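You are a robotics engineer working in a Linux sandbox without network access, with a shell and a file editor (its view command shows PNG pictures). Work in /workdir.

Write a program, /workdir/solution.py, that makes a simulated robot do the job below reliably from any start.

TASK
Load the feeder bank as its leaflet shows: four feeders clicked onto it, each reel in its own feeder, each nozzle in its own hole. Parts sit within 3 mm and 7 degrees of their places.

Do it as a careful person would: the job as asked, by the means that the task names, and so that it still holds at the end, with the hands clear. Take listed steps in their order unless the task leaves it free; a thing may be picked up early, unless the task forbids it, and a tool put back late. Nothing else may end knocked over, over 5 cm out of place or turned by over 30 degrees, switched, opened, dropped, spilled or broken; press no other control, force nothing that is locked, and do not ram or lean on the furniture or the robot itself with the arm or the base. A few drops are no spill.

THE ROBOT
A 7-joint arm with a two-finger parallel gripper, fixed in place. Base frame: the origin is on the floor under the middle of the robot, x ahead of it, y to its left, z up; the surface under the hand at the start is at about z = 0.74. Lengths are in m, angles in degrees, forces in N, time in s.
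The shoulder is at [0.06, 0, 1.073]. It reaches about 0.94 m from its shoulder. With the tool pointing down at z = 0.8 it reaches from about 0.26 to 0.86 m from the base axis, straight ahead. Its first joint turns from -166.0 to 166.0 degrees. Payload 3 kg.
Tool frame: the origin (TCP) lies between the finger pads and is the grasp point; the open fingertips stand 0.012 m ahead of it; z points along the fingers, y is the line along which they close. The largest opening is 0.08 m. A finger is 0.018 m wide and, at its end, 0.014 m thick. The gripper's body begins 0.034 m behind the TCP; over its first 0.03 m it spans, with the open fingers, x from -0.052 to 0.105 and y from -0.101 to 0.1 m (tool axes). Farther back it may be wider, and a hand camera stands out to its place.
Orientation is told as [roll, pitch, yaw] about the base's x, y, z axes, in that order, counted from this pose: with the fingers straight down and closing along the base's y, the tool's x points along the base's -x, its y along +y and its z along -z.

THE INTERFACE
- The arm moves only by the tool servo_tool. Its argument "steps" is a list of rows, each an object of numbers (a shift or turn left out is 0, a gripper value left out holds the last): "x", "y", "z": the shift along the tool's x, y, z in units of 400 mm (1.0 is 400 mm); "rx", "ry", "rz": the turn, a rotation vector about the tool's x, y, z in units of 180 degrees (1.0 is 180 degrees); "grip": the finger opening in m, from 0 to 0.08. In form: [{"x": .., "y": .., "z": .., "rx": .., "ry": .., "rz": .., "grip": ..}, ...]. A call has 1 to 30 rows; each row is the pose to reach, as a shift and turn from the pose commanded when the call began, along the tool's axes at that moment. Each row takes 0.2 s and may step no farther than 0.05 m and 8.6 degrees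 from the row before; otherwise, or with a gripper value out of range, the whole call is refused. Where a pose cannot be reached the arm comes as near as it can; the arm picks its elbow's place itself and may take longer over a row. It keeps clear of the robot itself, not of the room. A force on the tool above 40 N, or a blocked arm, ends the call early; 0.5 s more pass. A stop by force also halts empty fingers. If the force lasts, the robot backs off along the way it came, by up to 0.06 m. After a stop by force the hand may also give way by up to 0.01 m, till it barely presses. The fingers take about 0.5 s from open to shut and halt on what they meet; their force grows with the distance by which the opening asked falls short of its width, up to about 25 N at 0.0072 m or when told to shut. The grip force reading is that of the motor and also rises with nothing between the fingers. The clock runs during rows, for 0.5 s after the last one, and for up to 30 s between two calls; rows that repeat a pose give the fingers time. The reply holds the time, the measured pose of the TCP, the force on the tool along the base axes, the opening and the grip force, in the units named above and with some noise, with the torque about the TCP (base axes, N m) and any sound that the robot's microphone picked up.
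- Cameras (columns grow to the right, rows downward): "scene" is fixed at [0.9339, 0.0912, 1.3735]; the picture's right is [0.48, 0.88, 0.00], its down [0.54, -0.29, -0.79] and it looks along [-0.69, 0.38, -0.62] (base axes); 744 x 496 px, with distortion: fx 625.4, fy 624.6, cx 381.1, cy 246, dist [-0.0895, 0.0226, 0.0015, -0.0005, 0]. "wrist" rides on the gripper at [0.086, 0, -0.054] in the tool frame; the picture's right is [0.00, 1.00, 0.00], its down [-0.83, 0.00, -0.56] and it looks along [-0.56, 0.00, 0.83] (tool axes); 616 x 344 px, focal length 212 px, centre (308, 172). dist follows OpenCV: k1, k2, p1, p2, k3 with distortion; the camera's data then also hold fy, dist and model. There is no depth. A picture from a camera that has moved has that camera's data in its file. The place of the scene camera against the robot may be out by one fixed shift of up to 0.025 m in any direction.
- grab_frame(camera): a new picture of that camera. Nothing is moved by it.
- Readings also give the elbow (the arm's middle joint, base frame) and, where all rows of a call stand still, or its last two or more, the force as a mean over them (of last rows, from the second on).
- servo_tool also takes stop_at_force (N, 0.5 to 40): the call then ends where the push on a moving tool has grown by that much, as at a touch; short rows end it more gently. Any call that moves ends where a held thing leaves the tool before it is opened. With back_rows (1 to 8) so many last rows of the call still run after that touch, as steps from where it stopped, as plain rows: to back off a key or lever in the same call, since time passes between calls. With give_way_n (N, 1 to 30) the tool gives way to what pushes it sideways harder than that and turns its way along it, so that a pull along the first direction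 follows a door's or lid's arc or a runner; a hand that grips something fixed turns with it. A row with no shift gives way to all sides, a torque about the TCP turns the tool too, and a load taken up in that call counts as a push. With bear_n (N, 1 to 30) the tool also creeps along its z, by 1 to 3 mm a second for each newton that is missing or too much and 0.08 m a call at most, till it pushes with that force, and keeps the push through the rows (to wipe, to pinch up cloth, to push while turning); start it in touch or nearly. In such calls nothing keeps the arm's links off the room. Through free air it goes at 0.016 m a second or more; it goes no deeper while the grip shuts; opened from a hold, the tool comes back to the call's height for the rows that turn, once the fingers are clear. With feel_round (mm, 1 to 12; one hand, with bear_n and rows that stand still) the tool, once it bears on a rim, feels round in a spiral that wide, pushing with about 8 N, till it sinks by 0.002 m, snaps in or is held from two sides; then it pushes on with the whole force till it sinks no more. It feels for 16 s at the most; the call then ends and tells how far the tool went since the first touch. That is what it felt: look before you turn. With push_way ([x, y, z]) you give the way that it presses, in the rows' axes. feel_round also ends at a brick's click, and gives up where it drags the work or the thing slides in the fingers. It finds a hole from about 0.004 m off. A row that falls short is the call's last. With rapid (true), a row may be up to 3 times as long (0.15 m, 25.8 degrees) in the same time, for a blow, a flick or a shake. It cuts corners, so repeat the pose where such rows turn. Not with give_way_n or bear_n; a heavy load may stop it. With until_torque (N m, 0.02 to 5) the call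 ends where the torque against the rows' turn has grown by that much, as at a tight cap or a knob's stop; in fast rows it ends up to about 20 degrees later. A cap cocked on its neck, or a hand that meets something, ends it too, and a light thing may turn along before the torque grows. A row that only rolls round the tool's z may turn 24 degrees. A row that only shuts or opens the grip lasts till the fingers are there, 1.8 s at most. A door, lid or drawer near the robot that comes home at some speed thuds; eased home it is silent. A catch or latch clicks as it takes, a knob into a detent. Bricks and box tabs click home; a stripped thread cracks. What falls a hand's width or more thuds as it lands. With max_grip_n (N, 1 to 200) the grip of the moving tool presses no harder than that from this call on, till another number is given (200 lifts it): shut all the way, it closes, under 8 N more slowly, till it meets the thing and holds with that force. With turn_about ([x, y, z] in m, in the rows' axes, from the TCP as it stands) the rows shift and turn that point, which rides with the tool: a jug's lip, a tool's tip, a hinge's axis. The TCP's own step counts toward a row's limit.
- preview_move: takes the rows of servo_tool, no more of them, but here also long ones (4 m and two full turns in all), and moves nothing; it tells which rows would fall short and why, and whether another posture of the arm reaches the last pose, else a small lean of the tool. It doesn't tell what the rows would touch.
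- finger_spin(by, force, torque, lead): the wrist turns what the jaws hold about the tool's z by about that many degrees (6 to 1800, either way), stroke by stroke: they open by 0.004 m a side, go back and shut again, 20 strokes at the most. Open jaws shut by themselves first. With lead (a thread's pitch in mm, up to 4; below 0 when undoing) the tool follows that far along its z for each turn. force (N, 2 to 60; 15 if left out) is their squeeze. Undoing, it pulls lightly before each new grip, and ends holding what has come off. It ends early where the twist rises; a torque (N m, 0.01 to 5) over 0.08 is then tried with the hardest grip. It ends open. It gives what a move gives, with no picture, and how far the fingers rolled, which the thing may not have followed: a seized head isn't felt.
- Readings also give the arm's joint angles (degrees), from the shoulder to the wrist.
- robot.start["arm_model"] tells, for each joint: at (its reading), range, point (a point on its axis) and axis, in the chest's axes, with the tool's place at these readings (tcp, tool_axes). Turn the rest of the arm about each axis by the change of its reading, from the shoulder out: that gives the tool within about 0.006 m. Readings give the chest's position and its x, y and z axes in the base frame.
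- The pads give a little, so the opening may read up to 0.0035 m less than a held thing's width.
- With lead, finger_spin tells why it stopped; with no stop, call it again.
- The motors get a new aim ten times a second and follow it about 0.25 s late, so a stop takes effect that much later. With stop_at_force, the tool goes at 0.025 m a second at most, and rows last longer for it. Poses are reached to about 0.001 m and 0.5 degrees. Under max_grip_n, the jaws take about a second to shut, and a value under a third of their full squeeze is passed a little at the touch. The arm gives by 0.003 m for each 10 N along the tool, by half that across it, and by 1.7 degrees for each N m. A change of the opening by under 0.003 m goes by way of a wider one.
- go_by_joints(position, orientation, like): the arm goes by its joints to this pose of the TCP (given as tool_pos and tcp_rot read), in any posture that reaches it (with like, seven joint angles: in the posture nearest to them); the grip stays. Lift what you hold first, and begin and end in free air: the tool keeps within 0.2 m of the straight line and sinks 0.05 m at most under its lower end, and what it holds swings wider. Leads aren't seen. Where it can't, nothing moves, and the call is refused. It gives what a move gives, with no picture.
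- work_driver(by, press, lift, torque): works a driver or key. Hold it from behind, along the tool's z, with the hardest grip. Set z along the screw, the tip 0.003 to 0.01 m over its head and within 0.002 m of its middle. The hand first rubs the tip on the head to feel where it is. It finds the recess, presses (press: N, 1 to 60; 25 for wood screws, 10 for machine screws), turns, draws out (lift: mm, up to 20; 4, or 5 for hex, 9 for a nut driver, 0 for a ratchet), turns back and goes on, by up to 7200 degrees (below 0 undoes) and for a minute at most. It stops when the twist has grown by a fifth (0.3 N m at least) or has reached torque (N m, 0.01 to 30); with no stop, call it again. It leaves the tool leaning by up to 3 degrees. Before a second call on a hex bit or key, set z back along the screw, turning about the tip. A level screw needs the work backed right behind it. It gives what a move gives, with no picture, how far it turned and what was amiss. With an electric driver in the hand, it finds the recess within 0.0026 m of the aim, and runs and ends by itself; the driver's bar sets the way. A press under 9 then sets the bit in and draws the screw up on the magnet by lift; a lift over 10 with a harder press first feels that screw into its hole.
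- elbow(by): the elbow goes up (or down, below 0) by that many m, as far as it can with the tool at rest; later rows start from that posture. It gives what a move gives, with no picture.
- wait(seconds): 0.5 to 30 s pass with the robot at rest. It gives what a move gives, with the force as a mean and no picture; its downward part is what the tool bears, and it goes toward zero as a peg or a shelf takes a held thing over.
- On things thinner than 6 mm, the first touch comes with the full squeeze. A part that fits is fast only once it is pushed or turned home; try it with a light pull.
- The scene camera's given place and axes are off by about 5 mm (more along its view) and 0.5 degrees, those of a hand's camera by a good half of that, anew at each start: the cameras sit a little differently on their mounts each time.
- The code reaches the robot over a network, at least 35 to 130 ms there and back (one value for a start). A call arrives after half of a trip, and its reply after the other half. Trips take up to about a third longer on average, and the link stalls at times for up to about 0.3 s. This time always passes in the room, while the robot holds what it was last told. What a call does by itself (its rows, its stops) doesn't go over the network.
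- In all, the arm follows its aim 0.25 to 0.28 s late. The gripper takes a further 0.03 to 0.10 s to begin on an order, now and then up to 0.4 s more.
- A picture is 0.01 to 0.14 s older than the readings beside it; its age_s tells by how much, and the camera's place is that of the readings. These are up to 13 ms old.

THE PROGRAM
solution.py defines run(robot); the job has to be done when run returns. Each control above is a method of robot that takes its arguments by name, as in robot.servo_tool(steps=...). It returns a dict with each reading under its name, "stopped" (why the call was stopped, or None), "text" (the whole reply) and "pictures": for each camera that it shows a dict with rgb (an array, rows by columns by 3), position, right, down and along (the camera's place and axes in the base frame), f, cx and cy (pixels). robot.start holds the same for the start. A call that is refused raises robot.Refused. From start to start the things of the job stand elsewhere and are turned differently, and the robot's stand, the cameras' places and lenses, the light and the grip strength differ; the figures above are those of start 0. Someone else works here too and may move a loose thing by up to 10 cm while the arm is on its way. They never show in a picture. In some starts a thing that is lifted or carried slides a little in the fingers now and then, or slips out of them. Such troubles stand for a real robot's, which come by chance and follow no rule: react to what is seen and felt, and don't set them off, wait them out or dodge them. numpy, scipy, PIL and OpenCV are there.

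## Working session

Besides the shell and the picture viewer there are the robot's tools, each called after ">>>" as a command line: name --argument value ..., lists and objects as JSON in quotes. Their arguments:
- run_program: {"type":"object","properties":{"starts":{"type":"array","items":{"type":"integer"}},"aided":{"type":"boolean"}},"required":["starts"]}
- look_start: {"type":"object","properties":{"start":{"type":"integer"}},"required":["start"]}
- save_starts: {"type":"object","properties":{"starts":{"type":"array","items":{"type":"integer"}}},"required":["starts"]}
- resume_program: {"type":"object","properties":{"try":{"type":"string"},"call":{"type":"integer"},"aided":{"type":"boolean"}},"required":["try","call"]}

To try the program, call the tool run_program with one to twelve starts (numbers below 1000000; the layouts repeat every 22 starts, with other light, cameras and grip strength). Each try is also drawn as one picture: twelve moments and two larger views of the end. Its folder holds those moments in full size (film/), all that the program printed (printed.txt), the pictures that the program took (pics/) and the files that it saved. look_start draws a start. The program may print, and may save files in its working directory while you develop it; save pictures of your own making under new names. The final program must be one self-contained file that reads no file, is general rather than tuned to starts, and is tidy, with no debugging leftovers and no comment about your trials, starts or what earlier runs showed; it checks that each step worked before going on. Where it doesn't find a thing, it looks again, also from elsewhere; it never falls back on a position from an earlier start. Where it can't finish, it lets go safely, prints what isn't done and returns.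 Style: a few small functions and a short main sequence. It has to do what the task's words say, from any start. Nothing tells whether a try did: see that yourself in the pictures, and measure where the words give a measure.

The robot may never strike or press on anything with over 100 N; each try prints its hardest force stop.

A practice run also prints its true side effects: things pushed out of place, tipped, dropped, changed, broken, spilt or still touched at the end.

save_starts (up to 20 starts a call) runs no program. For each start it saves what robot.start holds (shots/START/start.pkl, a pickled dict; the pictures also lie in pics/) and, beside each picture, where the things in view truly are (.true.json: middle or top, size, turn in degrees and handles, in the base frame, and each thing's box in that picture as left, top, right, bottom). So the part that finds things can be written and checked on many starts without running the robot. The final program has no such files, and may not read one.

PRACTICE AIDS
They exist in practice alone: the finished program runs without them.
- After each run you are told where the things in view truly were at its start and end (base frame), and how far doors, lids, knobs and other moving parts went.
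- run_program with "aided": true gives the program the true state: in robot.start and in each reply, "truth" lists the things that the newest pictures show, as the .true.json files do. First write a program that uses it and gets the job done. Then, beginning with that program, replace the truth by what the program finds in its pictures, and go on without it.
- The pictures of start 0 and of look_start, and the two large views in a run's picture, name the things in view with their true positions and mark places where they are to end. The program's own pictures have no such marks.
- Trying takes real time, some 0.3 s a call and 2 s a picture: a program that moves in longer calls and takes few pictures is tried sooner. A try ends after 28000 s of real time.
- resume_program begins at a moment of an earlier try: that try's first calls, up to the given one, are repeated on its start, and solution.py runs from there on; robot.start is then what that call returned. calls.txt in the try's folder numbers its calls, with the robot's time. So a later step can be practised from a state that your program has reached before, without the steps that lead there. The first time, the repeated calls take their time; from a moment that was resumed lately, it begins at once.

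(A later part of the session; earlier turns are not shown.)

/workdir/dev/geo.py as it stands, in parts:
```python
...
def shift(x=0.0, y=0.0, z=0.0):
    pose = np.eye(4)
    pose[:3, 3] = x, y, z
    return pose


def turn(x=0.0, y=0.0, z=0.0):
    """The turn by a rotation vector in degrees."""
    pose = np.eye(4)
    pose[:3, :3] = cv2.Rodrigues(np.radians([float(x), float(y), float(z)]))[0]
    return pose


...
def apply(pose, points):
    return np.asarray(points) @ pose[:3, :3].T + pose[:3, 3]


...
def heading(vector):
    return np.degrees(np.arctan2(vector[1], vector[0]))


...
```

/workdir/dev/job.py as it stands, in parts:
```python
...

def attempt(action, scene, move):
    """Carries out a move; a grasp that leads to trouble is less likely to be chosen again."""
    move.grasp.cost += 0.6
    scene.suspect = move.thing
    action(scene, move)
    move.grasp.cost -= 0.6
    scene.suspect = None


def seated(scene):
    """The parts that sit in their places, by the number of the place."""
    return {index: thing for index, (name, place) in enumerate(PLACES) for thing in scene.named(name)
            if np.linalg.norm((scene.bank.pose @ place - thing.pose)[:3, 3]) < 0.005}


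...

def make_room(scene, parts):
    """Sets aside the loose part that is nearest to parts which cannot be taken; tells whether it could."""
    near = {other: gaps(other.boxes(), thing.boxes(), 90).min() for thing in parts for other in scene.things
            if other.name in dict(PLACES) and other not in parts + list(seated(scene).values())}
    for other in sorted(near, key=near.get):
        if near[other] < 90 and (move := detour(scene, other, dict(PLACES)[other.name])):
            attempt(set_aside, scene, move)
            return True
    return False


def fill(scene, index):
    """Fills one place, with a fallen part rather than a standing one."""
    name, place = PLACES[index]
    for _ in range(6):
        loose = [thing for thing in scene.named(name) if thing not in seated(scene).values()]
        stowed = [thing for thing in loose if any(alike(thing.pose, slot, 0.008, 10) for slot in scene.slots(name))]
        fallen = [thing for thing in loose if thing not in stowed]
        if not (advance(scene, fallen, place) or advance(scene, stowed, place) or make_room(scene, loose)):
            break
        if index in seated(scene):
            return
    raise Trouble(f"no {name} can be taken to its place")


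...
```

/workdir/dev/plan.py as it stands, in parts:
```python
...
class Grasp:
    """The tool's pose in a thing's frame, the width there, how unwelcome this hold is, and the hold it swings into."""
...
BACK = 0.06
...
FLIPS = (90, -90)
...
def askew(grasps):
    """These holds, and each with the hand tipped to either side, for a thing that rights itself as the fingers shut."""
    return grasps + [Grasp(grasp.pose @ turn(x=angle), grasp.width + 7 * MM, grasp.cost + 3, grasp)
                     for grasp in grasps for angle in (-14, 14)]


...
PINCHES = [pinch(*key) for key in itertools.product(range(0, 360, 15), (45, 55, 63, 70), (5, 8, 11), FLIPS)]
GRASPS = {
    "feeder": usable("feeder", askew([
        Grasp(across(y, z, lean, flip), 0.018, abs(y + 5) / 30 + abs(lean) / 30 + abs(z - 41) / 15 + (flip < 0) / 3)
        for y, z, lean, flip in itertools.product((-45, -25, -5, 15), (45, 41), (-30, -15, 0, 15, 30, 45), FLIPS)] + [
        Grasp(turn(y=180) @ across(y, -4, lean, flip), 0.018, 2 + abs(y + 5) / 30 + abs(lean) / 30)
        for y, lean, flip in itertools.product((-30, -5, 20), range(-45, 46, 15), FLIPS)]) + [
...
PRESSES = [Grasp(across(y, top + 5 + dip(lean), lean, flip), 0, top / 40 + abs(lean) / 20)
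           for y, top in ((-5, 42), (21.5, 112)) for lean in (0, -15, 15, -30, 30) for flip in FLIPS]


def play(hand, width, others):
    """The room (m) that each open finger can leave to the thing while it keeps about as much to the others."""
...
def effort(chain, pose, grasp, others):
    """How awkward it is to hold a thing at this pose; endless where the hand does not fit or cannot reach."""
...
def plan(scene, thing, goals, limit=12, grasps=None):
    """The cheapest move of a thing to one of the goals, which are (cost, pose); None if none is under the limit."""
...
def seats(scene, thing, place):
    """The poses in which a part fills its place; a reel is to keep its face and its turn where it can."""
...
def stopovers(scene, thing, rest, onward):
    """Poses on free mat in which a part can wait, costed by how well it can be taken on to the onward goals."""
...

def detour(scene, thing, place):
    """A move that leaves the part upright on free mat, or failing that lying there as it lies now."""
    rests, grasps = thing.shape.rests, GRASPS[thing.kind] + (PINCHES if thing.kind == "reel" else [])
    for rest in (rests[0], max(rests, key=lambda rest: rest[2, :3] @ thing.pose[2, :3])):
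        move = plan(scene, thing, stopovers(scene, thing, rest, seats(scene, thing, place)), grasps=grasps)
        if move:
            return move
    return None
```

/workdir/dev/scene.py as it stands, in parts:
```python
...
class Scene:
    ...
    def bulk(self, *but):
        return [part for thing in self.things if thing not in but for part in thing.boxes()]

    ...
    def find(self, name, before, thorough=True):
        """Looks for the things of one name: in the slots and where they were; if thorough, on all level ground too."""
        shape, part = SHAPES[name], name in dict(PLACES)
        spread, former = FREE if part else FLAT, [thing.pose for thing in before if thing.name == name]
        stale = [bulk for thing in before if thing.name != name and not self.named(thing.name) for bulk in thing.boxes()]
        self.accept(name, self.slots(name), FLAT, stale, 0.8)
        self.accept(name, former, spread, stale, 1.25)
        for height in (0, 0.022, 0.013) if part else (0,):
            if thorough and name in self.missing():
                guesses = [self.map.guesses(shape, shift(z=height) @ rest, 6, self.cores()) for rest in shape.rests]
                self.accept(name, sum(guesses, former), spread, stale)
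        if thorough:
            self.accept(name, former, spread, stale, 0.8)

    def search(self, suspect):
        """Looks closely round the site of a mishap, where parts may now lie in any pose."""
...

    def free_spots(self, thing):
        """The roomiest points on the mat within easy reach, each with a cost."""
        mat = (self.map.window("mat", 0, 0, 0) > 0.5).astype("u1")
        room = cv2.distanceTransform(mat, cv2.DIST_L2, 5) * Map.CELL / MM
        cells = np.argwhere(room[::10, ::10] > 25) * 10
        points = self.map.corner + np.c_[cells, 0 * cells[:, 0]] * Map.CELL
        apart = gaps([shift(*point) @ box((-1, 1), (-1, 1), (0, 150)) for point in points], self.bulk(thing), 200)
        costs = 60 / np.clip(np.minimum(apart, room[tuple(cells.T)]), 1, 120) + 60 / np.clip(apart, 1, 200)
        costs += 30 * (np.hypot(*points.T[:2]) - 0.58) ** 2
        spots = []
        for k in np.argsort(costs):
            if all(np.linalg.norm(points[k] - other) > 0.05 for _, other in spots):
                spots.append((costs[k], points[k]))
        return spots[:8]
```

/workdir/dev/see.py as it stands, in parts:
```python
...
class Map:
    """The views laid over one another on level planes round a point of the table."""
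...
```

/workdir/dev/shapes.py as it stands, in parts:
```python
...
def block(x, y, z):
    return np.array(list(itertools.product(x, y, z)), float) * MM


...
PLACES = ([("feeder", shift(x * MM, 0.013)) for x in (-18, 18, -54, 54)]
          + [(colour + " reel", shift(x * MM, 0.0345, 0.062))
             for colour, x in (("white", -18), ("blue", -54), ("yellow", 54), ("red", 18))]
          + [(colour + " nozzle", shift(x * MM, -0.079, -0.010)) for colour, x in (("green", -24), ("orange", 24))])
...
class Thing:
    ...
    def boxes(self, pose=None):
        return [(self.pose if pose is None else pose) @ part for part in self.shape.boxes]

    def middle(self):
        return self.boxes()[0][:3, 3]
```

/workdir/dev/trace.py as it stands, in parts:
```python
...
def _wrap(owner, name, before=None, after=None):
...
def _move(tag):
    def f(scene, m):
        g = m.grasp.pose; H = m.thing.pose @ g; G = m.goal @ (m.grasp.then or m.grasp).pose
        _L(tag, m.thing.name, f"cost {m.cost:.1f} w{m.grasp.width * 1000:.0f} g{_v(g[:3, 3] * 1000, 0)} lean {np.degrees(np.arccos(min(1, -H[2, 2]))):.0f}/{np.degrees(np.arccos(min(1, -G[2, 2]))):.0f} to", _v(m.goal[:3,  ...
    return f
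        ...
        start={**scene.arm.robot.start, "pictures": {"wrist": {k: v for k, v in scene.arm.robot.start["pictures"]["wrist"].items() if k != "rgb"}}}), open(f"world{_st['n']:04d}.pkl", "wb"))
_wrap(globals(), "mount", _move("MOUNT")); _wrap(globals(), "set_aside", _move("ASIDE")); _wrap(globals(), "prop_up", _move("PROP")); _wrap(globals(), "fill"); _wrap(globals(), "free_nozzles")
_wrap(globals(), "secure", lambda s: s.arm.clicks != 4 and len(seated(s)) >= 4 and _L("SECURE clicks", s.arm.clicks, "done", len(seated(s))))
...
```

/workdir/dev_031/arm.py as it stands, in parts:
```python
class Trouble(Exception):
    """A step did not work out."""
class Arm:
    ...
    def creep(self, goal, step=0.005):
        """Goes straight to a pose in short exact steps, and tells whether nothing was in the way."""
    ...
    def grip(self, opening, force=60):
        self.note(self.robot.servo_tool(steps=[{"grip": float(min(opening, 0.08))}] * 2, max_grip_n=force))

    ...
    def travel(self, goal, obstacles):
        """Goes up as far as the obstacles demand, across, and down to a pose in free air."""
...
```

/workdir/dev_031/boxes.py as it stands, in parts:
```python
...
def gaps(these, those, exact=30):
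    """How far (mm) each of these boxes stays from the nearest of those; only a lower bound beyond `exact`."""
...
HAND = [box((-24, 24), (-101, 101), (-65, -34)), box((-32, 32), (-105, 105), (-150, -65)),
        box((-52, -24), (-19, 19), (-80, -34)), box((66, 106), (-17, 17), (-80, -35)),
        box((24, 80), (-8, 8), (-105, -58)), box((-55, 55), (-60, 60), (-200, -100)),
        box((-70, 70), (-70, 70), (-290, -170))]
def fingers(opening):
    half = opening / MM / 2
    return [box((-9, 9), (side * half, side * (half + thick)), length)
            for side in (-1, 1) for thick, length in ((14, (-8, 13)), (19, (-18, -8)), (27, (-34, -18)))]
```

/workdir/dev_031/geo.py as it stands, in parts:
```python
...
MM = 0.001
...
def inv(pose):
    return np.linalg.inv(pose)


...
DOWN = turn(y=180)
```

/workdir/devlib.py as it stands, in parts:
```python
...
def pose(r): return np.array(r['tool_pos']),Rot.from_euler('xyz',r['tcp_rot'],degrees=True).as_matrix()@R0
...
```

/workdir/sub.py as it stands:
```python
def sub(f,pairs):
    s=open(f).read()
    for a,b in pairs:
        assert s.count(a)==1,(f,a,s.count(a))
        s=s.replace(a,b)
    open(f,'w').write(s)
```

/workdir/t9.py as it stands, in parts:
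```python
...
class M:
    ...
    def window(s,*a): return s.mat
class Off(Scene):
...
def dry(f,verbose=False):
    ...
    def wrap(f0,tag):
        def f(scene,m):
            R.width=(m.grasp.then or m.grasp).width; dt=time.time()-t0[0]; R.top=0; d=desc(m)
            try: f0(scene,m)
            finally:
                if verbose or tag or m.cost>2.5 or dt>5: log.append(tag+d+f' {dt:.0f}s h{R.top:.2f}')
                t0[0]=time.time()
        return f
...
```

```bash
cd /workdir && for k in 82 83 84 85; do r=runs/048_start$k; echo $r; grep 'INJECT\|TROUBLE\|odd\|PROP\|ASIDE\|SEARCH\|left the' $r/log.txt | grep -v 'SEARCHED.*up\[-\?0.00 -\?0.00 1.00' | cut -c1-150 | awk '!s[substr($0,13,60)]++'; done; grep -B3 -A3 REFUSED runs/048_start81/log.txt | cut -c1-200
```

```text
runs/048_start82
  36   61.9    odd tape feeder [0.574, 0.308, 0.749] -80.0 90 [0.74, 0.758]
  36   61.9 ASIDE feeder cost 3.6 w45 g[-8 -36 22] lean 18/72 to [447 296 816] cpu124
 165  236.3 INJECTED DROP feeder [405 472 900] ['heard: thud']
 170  236.3 TROUBLE mount the feeder is not between the fingers ['mount', 'bring', 'travel', 'jump', 'note']
 189  268.1 SEARCH feeder [404 477 859] missing ['feeder stand', 'feeder'] ['0.52', '0.50', '0.52'] cpu241
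 208  320.9 SEARCHED feeder 0.52 [298.7 490.6 751.4] yaw-1.5 up[-0.02 -0.04 1.00] TRUE[-0.1 0.5 1.6] yaw-1.0 tilt0 cpu282
 208  320.9 SEARCHED feeder 0.55 [359.3 487.4 747.6] yaw-0.1 up[-0.55 0.01 0.83] TRUE[-1.0 -0.3 0.1] yaw0.0 tilt36 cpu282
 246  406.7    odd tape feeder [0.369, 0.487, 0.764] 0.0 36 [0.736, 0.792]
 280  456.8 TROUBLE fill no feeder can be taken to its place ['fill']
runs/048_start83
  37   59.0 ASIDE green nozzle cost 2.7 w8 g[0 0 34] lean 1/0 to [501 401 740] cpu90
  52  104.6 INJECTED DROP green nozzle [395 614 840] []
  57  104.6 TROUBLE set_aside the green nozzle is not between the fingers ['set_aside', 'put_down', 'bring', 'travel', 'jump', 'note']
  76  135.4 SEARCH green nozzle [395 615 806] missing [] ['0.73'] cpu126
  90  182.6 SEARCHED green nozzle 0.83 [348.0 668.5 747.5] yaw49.7 up[0.00 0.99 0.11] TRUE[-0.5 -1.2 -0.9] yaw-131.0 tilt90 cpu140
  90  182.6    odd placer nozzle [0.359, 0.658, 0.748] -131.0 90 [0.739, 0.758]
 173  283.5 INJECTED DROP feeder [179 593 900] []
 178  283.5 TROUBLE mount the feeder is not between the fingers ['mount', 'bring', 'travel', 'creep', 'jump', 'note']
 197  311.2 SEARCH feeder [179 598 859] missing [] ['0.55', '0.52', '0.49', '0.46'] cpu173
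 211  350.4 SEARCHED green nozzle 0.76 [347.8 668.3 747.3] yaw50.9 up[0.00 0.99 0.13] TRUE[-0.5 -1.3 -0.8] yaw-131.0 tilt90 cpu218
 211  350.4 SEARCHED feeder 0.62 [179.2 598.1 751.5] yaw-1.4 up[-0.01 -0.02 1.00] TRUE[0.6 0.4 1.5] yaw-1.0 tilt0 cpu218
 361  529.1 INJECTED DROP blue reel [589 594 989] ['heard: thud']
 366  529.1 TROUBLE mount the blue reel is not between the fingers ['mount', 'bring', 'travel', 'creep', 'jump', 'note']
 368  537.2 TROUBLE survey the hand cannot be raised ['survey', 'look_from', 'travel', 'raised']
 391  563.8 SEARCH blue reel [589 594 949] missing [] ['0.54'] cpu280
 405  609.2 SEARCHED green nozzle 0.66 [347.4 668.5 749.8] yaw-128.2 up[-0.00 1.00 -0.08] TRUE[-0.3 -0.6 -0.2] yaw-131.0 tilt90 cpu300
 405  609.2 SEARCHED blue reel 0.77 [566.8 592.3 812.0] yaw-183.0 up[-0.24 -0.01 0.97] TRUE[-0.4 0.2 0.9] yaw-3.0 tilt15 cpu300
 405  609.2    odd mini reel [0.567, 0.592, 0.813] -3.0 15 [0.758, 0.867]
 405  609.2    odd mini reel [0.552, 0.597, 0.793] -2.0 5 [0.742, 0.844]
 521  746.9 TROUBLE fill no green nozzle can be taken to its place ['fill']
 540  775.1    odd mini reel [0.312, 0.573, 0.824] -9.0 6 [0.769, 0.879]
runs/048_start84
  37   56.4    odd tape feeder [0.055, 0.79, 0.749] -25.0 90 [0.74, 0.758]
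  37   56.4 ASIDE green nozzle cost 2.6 w8 g[0 0 34] lean 1/0 to [516 266 740] cpu119
  53  103.2 INJECTED DROP green nozzle [321 750 900] ['heard: thud']
  58  103.2 TROUBLE set_aside the green nozzle is not between the fingers ['set_aside', 'put_down', 'bring', 'travel', 'creep', 'jump', 'note']
  78  136.3 SEARCH green nozzle [321 751 866] missing [] ['0.76'] cpu156
  92  184.1 SEARCHED feeder 0.67 [72.6 779.8 748.9] yaw-210.9 up[-1.00 -0.00 0.02] TRUE[0.2 0.3 1.3] yaw-25.0 tilt90 cpu172
  92  184.1 SEARCHED green nozzle 0.79 [316.0 763.9 750.2] yaw21.9 up[0.00 0.99 -0.11] TRUE[0.3 -0.5 -0.6] yaw-156.0 tilt90 cpu172
  92  184.1    odd placer nozzle [0.31, 0.778, 0.748] -156.0 90 [0.738, 0.758]
  92  184.1 ASIDE feeder cost 5.3 w45 g[-7 62 22] lean 15/15 to [494 236 749] cpu184
 137  262.3 ASIDE feeder cost 2.5 w45 g[-8 -36 22] lean 30/60 to [546 198 816] cpu196
 242  389.3 INJECTED DROP feeder [263 627 902] ['heard: thud']
 247  389.3 TROUBLE mount the feeder is not between the fingers ['mount', 'bring', 'travel', 'jump', 'note']
 266  418.0 SEARCH feeder [266 631 861] missing ['feeder'] ['0.48', '0.51', '0.45'] cpu289
 280  463.9 SEARCHED feeder 0.51 [168.4 784.4 752.5] yaw-45.2 up[-0.03 -0.03 1.00] TRUE[0.2 1.0 0.5] yaw-45.0 tilt0 cpu325
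 280  463.9 SEARCHED green nozzle 0.59 [315.8 763.5 750.1] yaw22.2 up[0.00 0.99 -0.10] TRUE[-0.1 -0.5 -0.2] yaw-156.0 tilt90 cpu325
 280  463.9 SEARCHED feeder 0.58 [229.4 713.0 749.0] yaw-43.9 up[-0.38 -0.01 0.92] TRUE[-1.0 0.9 1.1] yaw-44.0 tilt25 cpu325
 280  463.9    odd tape feeder [0.235, 0.709, 0.768] -44.0 25 [0.739, 0.797]
 524  739.6 INJECTED DROP red reel [490 493 906] []
 529  739.6 TROUBLE mount the red reel is not between the fingers ['mount', 'bring', 'travel', 'creep', 'jump', 'note']
 548  767.9 SEARCH red reel [490 493 865] missing [] ['0.71'] cpu351
 562  801.3 SEARCHED green nozzle 0.67 [316.6 763.4 749.7] yaw23.7 up[0.00 1.00 -0.09] TRUE[0.0 -0.2 0.2] yaw-156.0 tilt90 cpu372
 562  801.3 SEARCHED red reel 0.72 [493.7 495.6 792.0] yaw-45.3 up[0.01 0.01 1.00] TRUE[-0.1 0.5 1.0] yaw-45.0 tilt16 cpu372
 562  801.3    odd mini reel [0.494, 0.496, 0.793] -45.0 16 [0.731, 0.855]
 605  868.8 TROUBLE fill no green nozzle can be taken to its place ['fill']
 627  903.8    odd mini reel [0.294, 0.619, 0.824] -44.0 17 [0.761, 0.886]
runs/048_start85
 118  183.3 INJECTED DROP feeder [580 153 900] ['heard: thud']
 123  183.3 TROUBLE mount the feeder is not between the fingers ['mount', 'bring', 'travel', 'jump', 'note']
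 142  213.9 SEARCH feeder [584 156 859] missing ['feeder'] ['0.58', '0.55', '0.53'] cpu218
 161  265.7 SEARCHED feeder 0.55 [559.8 203.0 745.5] yaw-42.5 up[-0.65 -0.01 0.76] TRUE[-0.8 0.1 0.7] yaw-43.0 tilt43 cpu262
 161  265.7    odd tape feeder [0.569, 0.195, 0.761] -43.0 43 [0.734, 0.787]
 195  330.8 TROUBLE fill no feeder can be taken to its place ['fill']
 555  818.9    . go_by [66.1 603.4 796.5] F [-2.9 -0.8 9.9] w 0.0078 []  
 556  825.2    . servo [55.3 599.9 776.9] F [-0.2 0.2 1.2] w 0.0079 ['heard: pop'] stopped in row 10: it sank and bears again, or is held from two sides; the comma 
 557  826.2    . servo [54.4 599.7 777.0] F [0.6 -1.6 2.5] w 0.0079 [] touch3 
 564  831.6 REFUSED go_by_joints it found no way there; nothing moved
 564  831.6 LET GO None
 575  847.2    . go_by [-102.5 510.1 1070.3] F [-0.6 0.0 0.3] w 0.0801 []  posture off 18
 586  858.5 SEARCH green nozzle [59 601 741] missing [] ['0.34'] cpu325
```

```bash
cd /workdir && cat > t58.py <<'E'
import glob,re
tot=0
for r in sorted(glob.glob('runs/0*_start*')):
    try: L=open(r+'/log.txt').read().split('\n')
    except Exception: continue
    if not any('SURVEY' in l for l in L[:12]) : continue
    tot+=1; last=None; inj=-99
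    for i,l in enumerate(L):
        w=l.split()
        if len(w)<3: continue
        if w[2] in('MOUNT','ASIDE','PROP'): last=l; k=sum(1 for x in L[:i+1] if re.search('MOUNT|ASIDE|PROP',x))
        if w[2]=='INJECTED': inj=int(w[0])
        if 'is not between the fingers' in l and int(w[0])-inj>6 and last:
            odd=[x[20:].strip() for x in L[i:i+16] if ' odd ' in x][:1]
            pos=re.search(r'\[.*?\]',L[i-1]).group(0) if 'left' in L[i-1] else ''
            print(r[5:],f'pick{k}',' '.join(last.split()[2:5]),re.search(r'g\[.*?\]',last).group(0) if 'g[' in last else '',re.findall(r"'(\w+)'",l)[-4:-1],pos,odd)
print(tot)
E
python3 t58.py | cut -c1-210
```

```text
014_start3 pick13 MOUNT green nozzle g[0 0 32] ['mount', 'pick', 'slide']  []
019_start44 pick11 MOUNT orange nozzle g[0 0 34] ['bring', 'travel', 'jump'] [388.8 428.0 870.4] []
019_start49 pick1 ASIDE feeder cost g[-12 -36 22] ['travel', 'creep', 'jump']  []
025_start44 pick6 MOUNT orange nozzle g[0 0 34] ['bring', 'travel', 'jump']  []
031_start52 pick10 MOUNT red reel g[0 0 41] ['travel', 'creep', 'jump']  []
031_start58 pick4 MOUNT feeder cost g[0 -5 41] ['pick', 'slide'] [212.2 667.1 820.2] []
039_start77 pick6 ASIDE feeder cost g[-12 62 22] ['bring', 'travel', 'jump'] [502.6 490.3 869.3] ['ape feeder [0.406, 0.486, 0.809] 76.0 144 [0.743, 0.875]']
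039_start79 pick1 MOUNT feeder cost g[0 -5 41] ['pick', 'slide']  []
039_start81 pick6 MOUNT white reel g[0 0 41] ['travel', 'creep', 'jump']  ['ini reel [0.29, 0.555, 0.805] -45.0 20 [0.753, 0.858]']
047_start79 pick6 MOUNT feeder cost g[0 -45 45] ['bring', 'travel', 'jump'] [257.8 399.5 926.9] ['ape feeder [0.145, 0.373, 0.757] 91.0 93 [0.739, 0.775]']
048_start74 pick2 MOUNT feeder cost g[0 -5 41] ['pick', 'slide'] [485.1 180.3 820.3] ['ape feeder [0.399, 0.212, 0.749] -40.0 90 [0.74, 0.758]']
048_start74 pick7 MOUNT feeder cost g[0 -45 41] ['bring', 'travel', 'jump'] [481.2 -103.4 953.8] ['ape feeder [0.319, -0.274, 0.009] 167.0 90 [0.0, 0.018]']
048_start80 pick2 MOUNT feeder cost g[0 -5 41] ['pick', 'slide'] [284.3 595.3 822.1] []
048_start81 pick6 MOUNT white reel g[0 0 41] ['pick', 'slide']  []
49
```

```bash
cd /workdir && cat mkstate.py bres.sh; sed -n 1,40p t41.py | cut -c1-220; awk '$1>=545 && $1<=566' runs/048_start81/log.txt | cut -c1-170; sed -n '562,566p' runs/048_start81/calls.txt | cut -c1-260; awk '$1>=355 && $1<=372' runs/048_start83/log.txt | cut -c1-170;  sed -n '366,370p' runs/048_start83/calls.txt | cut -c1-260
```

```text
from dat import *
def state(run,n):
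    s=snaps(run)[n]; w=wload(run,int(sorted(glob.glob(f'/workdir/runs/{run}/world*'))[0][-8:-4]))
    st={k:w['start'][k] for k in ('arm_model','chest position','chest axes','pictures')}
    conv=lambda o: {k:conv(v) for k,v in o.items()} if isinstance(o,dict) else np.asarray(o).tolist()
    return f"\nSTATE={dict(start=conv(st),things=[(n,P.tolist()) for n,P in s['things']],mount=s['mount'].tolist(),mat=s['mat'].tolist(),hand=s['hand'].tolist())!r}\n"
if __name__=='__main__': print(state(sys.argv[1],int(sys.argv[2])))
# resume build: sh bres.sh RUN SNAP [experiment file]
cd /workdir; python3 mkstate.py $1 $2 > dev/state.py && sh build.sh "state.py trace.py $3"
from t9 import *
from t29 import case,CASES
import t9
TR=pickle.load(open('v/TR.pkl','rb'))
for k in map(int,sys.argv[1:]):
    name,views,things,tr=case(k,1); w=pickle.load(open(f'runs/{CASES[k][0]}/world{CASES[k][1]:04d}.pkl','rb'))
    P=TR[k] if k in TR else pickle.load(open(f'v/pose{k}.pkl','rb'))
    w['things']=[(t.name,t.pose) for t in things]+[(name,P)]; pickle.dump(w,open(f'v/c{k:02d}.pkl','wb'))
    for st,c in STOCK.items():
        if sum(n==st for n,_ in w['things'])<c: print('missing',st)
    dry(f'v/c{k:02d}.pkl')
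 549  813.9    fit bank  0.77/83 [-0.7 0.4 0.1] [-0.0 0.0 0.4] TRUE[0.1 -0.3 0.1] yaw-55.0 tilt0
 555  818.9    . go_by [66.1 603.4 796.5] F [-2.9 -0.8 9.9] w 0.0078 []  
 556  825.2    . servo [55.3 599.9 776.9] F [-0.2 0.2 1.2] w 0.0079 ['heard: pop'] stopped in row 10: it sank and bears again, or is held from two sides; the comma 
 557  826.2    . servo [54.4 599.7 777.0] F [0.6 -1.6 2.5] w 0.0079 [] touch3 
 564  831.6 REFUSED go_by_joints it found no way there; nothing moved
 564  831.6 LET GO None
562 830.8 s go_by_joints
563 831.6 s go_by_joints
564 834.4 s servo_tool
565 836.1 s go_by_joints
566 837.7 s go_by_joints
 361  529.1 INJECTED DROP blue reel [589 594 989] ['heard: thud']
 366  529.1 TROUBLE mount the blue reel is not between the fingers ['mount', 'bring', 'travel', 'creep', 'jump', 'note']
 366  529.1 LET GO None
 368  537.2 TROUBLE survey the hand cannot be raised ['survey', 'look_from', 'travel', 'raised']
 368  537.2 LET GO None
366 534.3 s wait
367 535.7 s servo_tool
368 537.2 s servo_tool
369 538.6 s servo_tool
370 540.0 s go_by_joints
```

```bash
cd /workdir && cat t9.py | cut -c1-240; ls runs/048_start{75,77,80,82,83,84,85}/world*
```

```text
# kinematic dry run on stored worlds
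from dat import *
warnings.simplefilter('ignore')
import dat
class Fake:
    Refused=KeyError
    def __init__(s,start): s.start=start; s.T=tool_of(start); s.q=start['joint angles']; s.w=.08; s.n=0; s.heard=''; s.width=0; s.top=0
    def rep(s):
        s.n+=1; h,s.heard=s.heard,''
        return {'tool_pos':s.T[:3,3],'tcp_rot':Rotation.from_matrix((s.T@DOWN)[:3,:3]).as_euler('xyz',degrees=True),'gripper_width':s.w,'force':[0,0,0],'joint angles':s.q,'stopped':None,'text':h}
    def go_by_joints(s,position,orientation,like): s.T=tool_of({'tool_pos':position,'tcp_rot':orientation}); s.q=like; s.top=max(s.top,position[2]); return s.rep()
    def servo_tool(s,steps,**k):
        r=steps[-1]
        if 'grip' in r: s.w=r['grip'] or s.width
        if 'stop_at_force' in k: s.T=shift(z=-.004)@s.T
        else: s.T=s.T@shift(*[.4*r.get(a,0) for a in 'xyz'])
        return s.rep()
class M:
    CELL=Map.CELL
    def window(s,*a): return s.mat
class Off(Scene):
    def snap(s): return None
    def confirm(s,t,v,slack=0): return t.pose
dat.regard=lambda *a:None
def desc(m):
    g=m.grasp.pose; H=m.thing.pose@g; G=m.goal@(m.grasp.then or m.grasp).pose
    return f"{m.thing.name[:3]}{m.thing.kind[0]} c{m.cost:.1f} w{m.grasp.width*1000:.0f} g{np.round(g[:3,3]*1000).astype(int).tolist()} lean{np.degrees(np.arccos(min(1,-H[2,2]))):.0f}/{np.degrees(np.arccos(min(1,-G[2,2]))):.0f}".replace(', 
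def dry(f,verbose=False):
    w=pickle.load(open(f,'rb')); R=Fake(w['start']); s=Off(Arm(R)); s.things=[Thing(*t) for t in w['things']]; s.bank=s.named('bank')[0]
    s.map=M(); s.map.mat=w['mat']; s.map.corner=w['corner']; log=[]; t0=[time.time()]; T0=time.time()
    def wrap(f0,tag):
        def f(scene,m):
            R.width=(m.grasp.then or m.grasp).width; dt=time.time()-t0[0]; R.top=0; d=desc(m)
            try: f0(scene,m)
            finally:
                if verbose or tag or m.cost>2.5 or dt>5: log.append(tag+d+f' {dt:.0f}s h{R.top:.2f}')
                t0[0]=time.time()
        return f
    dat.mount=wrap(mount,''); dat.set_aside=wrap(set_aside,'ASIDE '); dat.prop_up=wrap(prop_up,'PROP ')
    done=set()
    try:
        s.suspect=None; s.arm.travel(overhead(.6,heading(s.bank.middle())),[UNSEEN])
        free_nozzles(s)
        for i in range(10): i in seated(s) or fill(s,i)
        log.append('press '+' '.join((lambda m:'none' if m is None else f'{m.cost:.1f}')(plan(s,t,[(0,t.pose)],grasps=PRESSES)) for t in s.named('feeder')))
        s.arm.clicks=3
    except Trouble as e: log.append(f'TROUBLE {e}')
    print(f[-6:-4],f'{time.time()-T0:.0f}s {R.n} calls',*log,sep='\n    ',flush=True)
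if __name__=='__main__':
    for f in sorted(glob.glob('v/w??.pkl'))[int(sys.argv[1])::2]:
        if len(sys.argv)<3 or f[-6:-4] in sys.argv[2:]: dry(f,len(sys.argv)>2)
runs/048_start75/world0041.pkl
runs/048_start75/world0128.pkl
runs/048_start75/world0403.pkl
runs/048_start75/world0613.pkl
runs/048_start75/world0647.pkl
runs/048_start75/world0681.pkl
runs/048_start77/world0036.pkl
runs/048_start77/world0172.pkl
runs/048_start77/world0424.pkl
runs/048_start77/world0488.pkl
runs/048_start77/world0549.pkl
runs/048_start77/world0572.pkl
runs/048_start80/world0042.pkl
runs/048_start80/world0121.pkl
runs/048_start80/world0283.pkl
runs/048_start80/world0361.pkl
runs/048_start80/world0439.pkl
runs/048_start82/world0036.pkl
runs/048_start82/world0246.pkl
runs/048_start82/world0299.pkl
runs/048_start82/world0322.pkl
runs/048_start83/world0037.pkl
runs/048_start83/world0090.pkl
runs/048_start83/world0211.pkl
runs/048_start83/world0405.pkl
runs/048_start83/world0540.pkl
runs/048_start83/world0563.pkl
runs/048_start84/world0037.pkl
runs/048_start84/world0092.pkl
runs/048_start84/world0280.pkl
runs/048_start84/world0562.pkl
runs/048_start84/world0627.pkl
runs/048_start84/world0650.pkl
runs/048_start85/world0035.pkl
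runs/048_start85/world0161.pkl
runs/048_start85/world0214.pkl
runs/048_start85/world0236.pkl
```

```bash
cd /workdir && awk '$1>=470 && $1<=700' runs/048_start81/log.txt | cut -c1-190
```

```text
 474  698.9    fit green nozzle  0.52/29 [0.1 0.2 0.0] [-0.0 0.0 -0.0] TRUE[0.3 0.1 -0.3] yaw17.0 tilt0
 486  711.0 INJECTED DROP green nozzle [298 517 930] ['heard: thud']
 491  711.0 TROUBLE mount the green nozzle is not between the fingers ['mount', 'bring', 'travel', 'jump', 'note']
 491  711.0 LET GO None
 499  727.5    . go_by [-102.1 509.6 1070.2] F [0.4 -0.4 0.2] w 0.0799 []  posture off 19
 510  739.3 SEARCH green nozzle [298 516 896] missing [] ['0.66'] cpu296
 525  777.3 SEARCHED green nozzle 0.72 [468.7 366.8 744.1] yaw34.2 up[-0.00 0.96 0.29] TRUE[0.6 -0.3 -1.8] yaw39.0 tilt90 cpu307
 525  777.3 SURVEY 9 views; missing [] cpu307 banb:0.83 leal:0.91 fees:0.61 rees:0.63 feef:0.55 feef:0.51 feef:0.49 feef:0.47 whir:0.51 blur:0.68 yelr:0.71 redr:0.56 oran:0.78 gren:0.72
 525  777.3    odd placer nozzle [0.477, 0.356, 0.748] 39.0 90 [0.739, 0.757]
 525  777.3 MOUNT green nozzle cost 6.5 w8 g[0 6 37] lean 33/40 to [75 602 752] cpu308
 529  792.7    fit green nozzle  0.59/32 [0.1 0.3 -1.0] [-0.0 0.2 0.1] TRUE[0.5 -0.6 -0.8] yaw39.0 tilt90
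 549  813.9    fit bank  0.77/83 [-0.7 0.4 0.1] [-0.0 0.0 0.4] TRUE[0.1 -0.3 0.1] yaw-55.0 tilt0
 555  818.9    . go_by [66.1 603.4 796.5] F [-2.9 -0.8 9.9] w 0.0078 []  
 556  825.2    . servo [55.3 599.9 776.9] F [-0.2 0.2 1.2] w 0.0079 ['heard: pop'] stopped in row 10: it sank and bears again, or is held from two sides; the comma 
 557  826.2    . servo [54.4 599.7 777.0] F [0.6 -1.6 2.5] w 0.0079 [] touch3 
 564  831.6 REFUSED go_by_joints it found no way there; nothing moved
 564  831.6 LET GO None
 575  847.2    . go_by [-102.5 510.1 1070.3] F [-0.6 0.0 0.3] w 0.0801 []  posture off 18
 586  858.5 SEARCH green nozzle [59 601 741] missing [] ['0.34'] cpu325
 600  889.9 SEARCHED green nozzle 0.66 [90.0 603.6 767.9] yaw-83.1 up[0.00 0.99 0.17] TRUE[0.1 -0.5 -0.8] yaw94.0 tilt96 cpu337
 600  889.9 SURVEY 9 views; missing [] cpu337 banb:0.75 leal:0.89 fees:0.60 rees:0.63 feef:0.54 feef:0.51 feef:0.50 feef:0.46 whir:0.50 blur:0.67 yelr:0.70 redr:0.56 oran:0.80 gren:0.66
 600  889.9    odd placer nozzle [0.075, 0.602, 0.77] 94.0 96 [0.759, 0.78]
 600  889.9 SECURE clicks 3 done 8
 606  909.5    . servo [171.8 663.1 886.2] F [-0.7 -0.9 -0.4] w 0.0001 ['heard: snap'] touch11 
 609  912.0 MOUNT green nozzle cost 2.1 w8 g[0 3 36] lean 60/20 to [75 602 752] cpu338
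 616  920.8    fit green nozzle  0.54/31 [-0.3 0.1 -0.4] [0.0 0.5 0.1] TRUE[0.3 -0.6 -0.4] yaw94.0 tilt96
 634  939.7    fit bank  0.80/73 [-0.5 0.2 -0.0] [0.0 0.0 0.2] TRUE[-0.0 -0.2 0.2] yaw-55.0 tilt0
 642  946.6    . servo [72.5 600.8 790.8] F [-0.5 0.1 0.9] w 0.0076 [] touch3 
 650  952.9    fit green nozzle  0.58/27 [-0.2 -1.1 0.0] [-0.0 0.0 0.0] TRUE[0.6 0.4 0.3] yaw-43.0 tilt0
 650  952.9 MOUNT orange nozzle cost 0.9 w8 g[0 0 34] lean 2/0 to [102 563 752] cpu340
 660  965.0    fit orange nozzle  0.53/28 [-0.2 0.1 0.0] [-0.0 -0.0 -0.1] TRUE[0.0 0.3 -0.7] yaw105.0 tilt0
 679  984.4    fit bank  0.70/57 [-0.5 0.4 0.1] [-0.0 -0.0 0.2] TRUE[-0.1 -0.4 0.1] yaw-55.0 tilt0
 686  990.7    . servo [102.4 562.7 787.9] F [-0.6 0.2 0.3] w 0.0082 [] touch4 
 694  997.0    fit orange nozzle  0.63/26 [-0.1 -0.5 0.0] [-0.0 0.0 -0.0] TRUE[-0.1 0.3 0.3] yaw5.0 tilt0
```

```bash
cd /workdir && rm -rf dev_048 && cp -r dev dev_048 && python3 - <<'E'
from sub import sub
sub('dev/plan.py',[('''    return grasps + [Grasp(grasp.pose @ turn(x=angle), grasp.width + 7 * MM, grasp.cost + 3, grasp)
                     for grasp in grasps for angle in (-14, 14)]
''','''    return grasps + [Grasp(grasp.pose @ turn(x=angle), grasp.width + abs(angle) / 2 * MM, grasp.cost + 1 + abs(angle) / 7, grasp)
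                     for grasp in grasps for angle in (-28, -14, 14, 28)]
'''),
('''def detour(scene, thing, place):
    """A move that leaves the part upright on free mat, or failing that lying there as it lies now."""
    rests, grasps = thing.shape.rests, GRASPS[thing.kind] + (PINCHES if thing.kind == "reel" else [])
    for rest in (rests[0], max(rests, key=lambda rest: rest[2, :3] @ thing.pose[2, :3])):
        move = plan(scene, thing, stopovers(scene, thing, rest, seats(scene, thing, place)), grasps=grasps)
        if move:
            return move
    return None
''','''def holds(thing):
    return GRASPS[thing.kind] + (PINCHES if thing.kind == "reel" else [])


def takeable(chain, thing, pose, others):
    return any(grasp.cost + effort(chain, pose, grasp, others) < 8 for grasp in holds(thing) if grasp.cost < 7)


def detour(scene, thing, place):
    """A move that leaves the part upright on free mat, or failing that lying there as it lies now."""
    rests = thing.shape.rests
    for rest in (rests[0], max(rests, key=lambda rest: rest[2, :3] @ thing.pose[2, :3])):
        if move := plan(scene, thing, stopovers(scene, thing, rest, seats(scene, thing, place)), grasps=holds(thing)):
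            return move
    return None


def pokes(thing, way):
    """The poses of the shut fingers just behind a part that is to be pushed one way."""
    for (cost, hand), rise in itertools.product(POKES, (-4, 5, 14)):
        lowest = apply(hand, block((-9, 9), (-14, 14), (0,)))[:, 2].min()
        track = [shift(*thing.middle() - way * back + [0, 0, rise * MM - lowest]) @ hand @ shift(z=-0.013)
                 for back in np.arange(0, 0.12, 0.004)]
        apart = gaps([pose @ part for pose in track for part in fingers(0)], thing.boxes(), 5).reshape(len(track), -1).min(1)
        if apart[0] < -3 and apart[-1] > 3:
            yield Grasp(inv(thing.pose) @ track[np.argmax(apart > 3)], 0, cost + rise / 10)


def shove(scene, thing):
    """The shortest push toward free mat that slides a part to where it can be taken."""
    chain, others = scene.arm.chain, scene.bulk(thing)
    touch = min(gaps(thing.boxes(), others).min(), 0) - 2
    for length, angle in itertools.product(np.arange(0.02, 0.15, 0.02), range(0, 360, 20)):
        way = turn(z=heading(thing.pose[:3, 1]) + angle)[:3, 0]
        track = [shift(*way * along) @ thing.pose for along in np.linspace(0, length, 8)]
        if (scene.on_mat(thing.middle() + way * (length + 0.06))
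                and gaps([part for pose in track for part in thing.boxes(pose)], others).min() > touch
                and takeable(chain, thing, shift(*way * (length - 0.012)) @ thing.pose, others)):
            free = [poke for poke in pokes(thing, way)
                    if gaps([pose @ poke.pose @ part for pose in track for part in HAND + fingers(0)], others).min() > 1]
            if free and (move := plan(scene, thing, [(0, track[-1])], grasps=free)):
                return move
    return None
'''),
('''           for y, top in ((-5, 42), (21.5, 112)) for lean in (0, -15, 15, -30, 30) for flip in FLIPS]
''','''           for y, top in ((-5, 42), (21.5, 112)) for lean in (0, -15, 15, -30, 30) for flip in FLIPS]
POKES = [(lean / 20, turn(z=bearing) @ turn(y=lean) @ turn(z=roll) @ DOWN)
         for lean, roll in [(0, 0), *itertools.product((20, 40), (0, 90, 180, 270))] for bearing in range(0, 360, 45)]
''')])
sub('dev/scene.py',[("for height in (0, 0.022, 0.013) if part","for height in (0, 0.022, 0.013, 0.066) if part"),
('''    def free_spots(self, thing):''','''    def on_mat(self, point):
        mat = self.map.window("mat", 0, 0, 0)
        return mat[tuple(np.clip((point - self.map.corner)[:2] / Map.CELL, 0, len(mat) - 1).astype(int))] > 0.4

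    def free_spots(self, thing):''')])
sub('dev/job.py',[('''def attempt(action''','''def push(scene, move):
    """Slides a part along with the shut fingers; where it ends up has to be seen anew."""
    arm, thing, hand = scene.arm, move.thing, move.thing.pose @ move.grasp.pose
    arm.grip(0)
    arm.travel(hand @ shift(z=-BACK), scene.bulk())
    if arm.creep(hand @ shift(z=-0.03), 0.03) and arm.creep(hand):
        arm.creep(move.goal @ move.grasp.pose)
        thing.pose = arm.pose @ inv(move.grasp.pose)
    arm.creep(arm.pose @ shift(z=-BACK), 0.02)
    raise Trouble(f"the {thing.name} has had to be pushed free")


def attempt(action'''),
('''def make_room(scene, parts):
    """Sets aside the loose part that is nearest to parts which cannot be taken; tells whether it could."""
    near = {other: gaps(other.boxes(), thing.boxes(), 90).min() for thing in parts for other in scene.things
            if other.name in dict(PLACES) and other not in parts + list(seated(scene).values())}
    for other in sorted(near, key=near.get):
        if near[other] < 90 and (move := detour(scene, other, dict(PLACES)[other.name])):
            attempt(set_aside, scene, move)
            return True
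    return False
''','''def make_room(scene, thing):
    """For a part that cannot be taken: sets aside a loose part that is in the way, or else pushes the part itself."""
    loose = [other for other in scene.things if other.name in dict(PLACES) and other not in [thing, *seated(scene).values()]]
    near = {other: gap for other in loose if (gap := gaps(other.boxes(), thing.boxes(), 90).min()) < 90}
    if takeable(scene.arm.chain, thing, thing.pose, scene.bulk(thing, *near)):
        for other in sorted(near, key=near.get):
            if move := detour(scene, other, dict(PLACES)[other.name]):
                attempt(set_aside, scene, move)
                return True
    if (thing.kind != "reel" or abs(thing.pose[2, 0]) > 0.95) and (move := shove(scene, thing)):
        attempt(push, scene, move)
    return False
'''),
("or make_room(scene, loose)):","\n                or any(make_room(scene, thing) for thing in loose)):")])
s=open('dev/job.py').read().replace("place) \n","place)\n"); open('dev/job.py','w').write(s)
sub('dev/trace.py',[('_wrap(globals(), "prop_up", _move("PROP"));','_wrap(globals(), "prop_up", _move("PROP")); _wrap(globals(), "push", _move("PUSH"));')])
sub('t9.py',[("dat.prop_up=wrap(prop_up,'PROP ')","dat.prop_up=wrap(prop_up,'PROP '); dat.push=wrap(push,'PUSH ')"),
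("        for i in range(10): i in seated(s) or fill(s,i)\n","""        for i in range(10):
            for again in range(3):
                try: i in seated(s) or fill(s,i); break
                except Trouble as e:
                    if 'pushed' not in str(e): raise
                    log.append(f'  now at {np.round(s.suspect.middle()*1000)}')
""")])
E
for p in 75/world0613 77/world0424 82/world0246 83/world0540 84/world0627 85/world0161; do cp runs/048_start$p.pkl v/d${p%%/*}.pkl; done
cat > t59.py <<'E'
from t9 import *
for k in sys.argv[1:]: dry(f'v/d{k}.pkl')
E
timeout 560 python3 t59.py 75 77 82 > v/a.txt 2>&1 & timeout 560 python3 t59.py 83 84 85; wait; cat v/a.txt
```

```text
83
    9s 5 calls
    TROUBLE no green nozzle can be taken to its place
84
    6s 5 calls
    TROUBLE no green nozzle can be taken to its place
85
    24s 308 calls
    feef c0.4 w18 g[0,-5,41] lean0/0 9s h0.90
    PUSH feef c3.1 w0 g[-18,92,43] lean0/0 12s h0.85
      now at [490. 105. 762.]
    feef c7.2 w32 g[0,-45,41] lean13/0 1s h0.90
    press 3.8 3.8 3.8 3.8
75
    94s 4 calls
    TROUBLE no green nozzle can be taken to its place
77
    49s 4 calls
    TROUBLE no yellow reel can be taken to its place
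82
    19s 307 calls
    PUSH feef c2.0 w0 g[-11,89,30] lean20/20 15s h0.84
      now at [371. 408. 766.]
    feef c6.2 w25 g[0,-45,45] lean24/15 0s h0.90
    press 3.8 3.8 3.8 3.8
```

```bash
cd /workdir; ls; wc -l dev/*.py; cat build.sh; diff -rq dev dev_048
```

```text
__pycache__
bexp.sh
body.py
bres.sh
build.sh
cal4.npy
col.py
col2.py
dat.py
dat31.py
dev
dev_014
dev_019
dev_031
dev_048
devlib.py
dims.py
lay.py
lg.sh
meas.py
meas2.py
meas3.py
mkstate.py
mont.py
pics
pv.py
rect.py
runs
shots
show.py
slides.py
sol_036.py
solution.py
start0
sub.py
t1.py
t10.py
t11.py
t12.py
t13.py
t14.py
t15.py
t16.py
t17.py
t18.py
t19.py
t2.py
t20.py
t21.py
t22.py
t23.py
t24.py
t25.py
t26.py
t27.py
t28.py
t29.py
t3.py
t30.py
t31.py
t32.py
t33.py
t34.py
t35.py
t36.py
t37.py
t38.py
t39.py
t4.py
t40.py
t41.py
t42.py
t43.py
t44.py
t45.py
t46.py
t47.py
t48.py
t49.py
t5.py
t50.py
t51.py
t52.py
t53.py
t54.py
t55.py
t56.py
t57.py
t58.py
t59.py
t6.py
t7.py
t8.py
t9.py
t9o.py
top.py
v
vv.py
   110 dev/arm.py
    33 dev/boxes.py
    60 dev/collect.py
     1 dev/d1.py
     1 dev/d2.py
     1 dev/d3.py
     9 dev/e9.py
    32 dev/exp1.py
    23 dev/exp10.py
    32 dev/exp11.py
    26 dev/exp12.py
    38 dev/exp13.py
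    24 dev/exp2.py
    14 dev/exp3.py
    55 dev/exp4.py
    25 dev/exp5.py
    35 dev/exp6.py
    18 dev/exp7.py
    22 dev/exp8.py
    23 dev/explib.py
    52 dev/geo.py
   270 dev/job.py
    60 dev/kin.py
   193 dev/plan.py
   177 dev/scene.py
   269 dev/see.py
   106 dev/shapes.py
     3 dev/state.py
   102 dev/trace.py
  1814 total
cd /workdir/dev; cat geo.py boxes.py kin.py arm.py shapes.py see.py scene.py plan.py job.py $1 > ../solution.py; python3 -m py_compile ../solution.py
Files dev/job.py and dev_048/job.py differ
Files dev/plan.py and dev_048/plan.py differ
Files dev/scene.py and dev_048/scene.py differ
Files dev/trace.py and dev_048/trace.py differ
```

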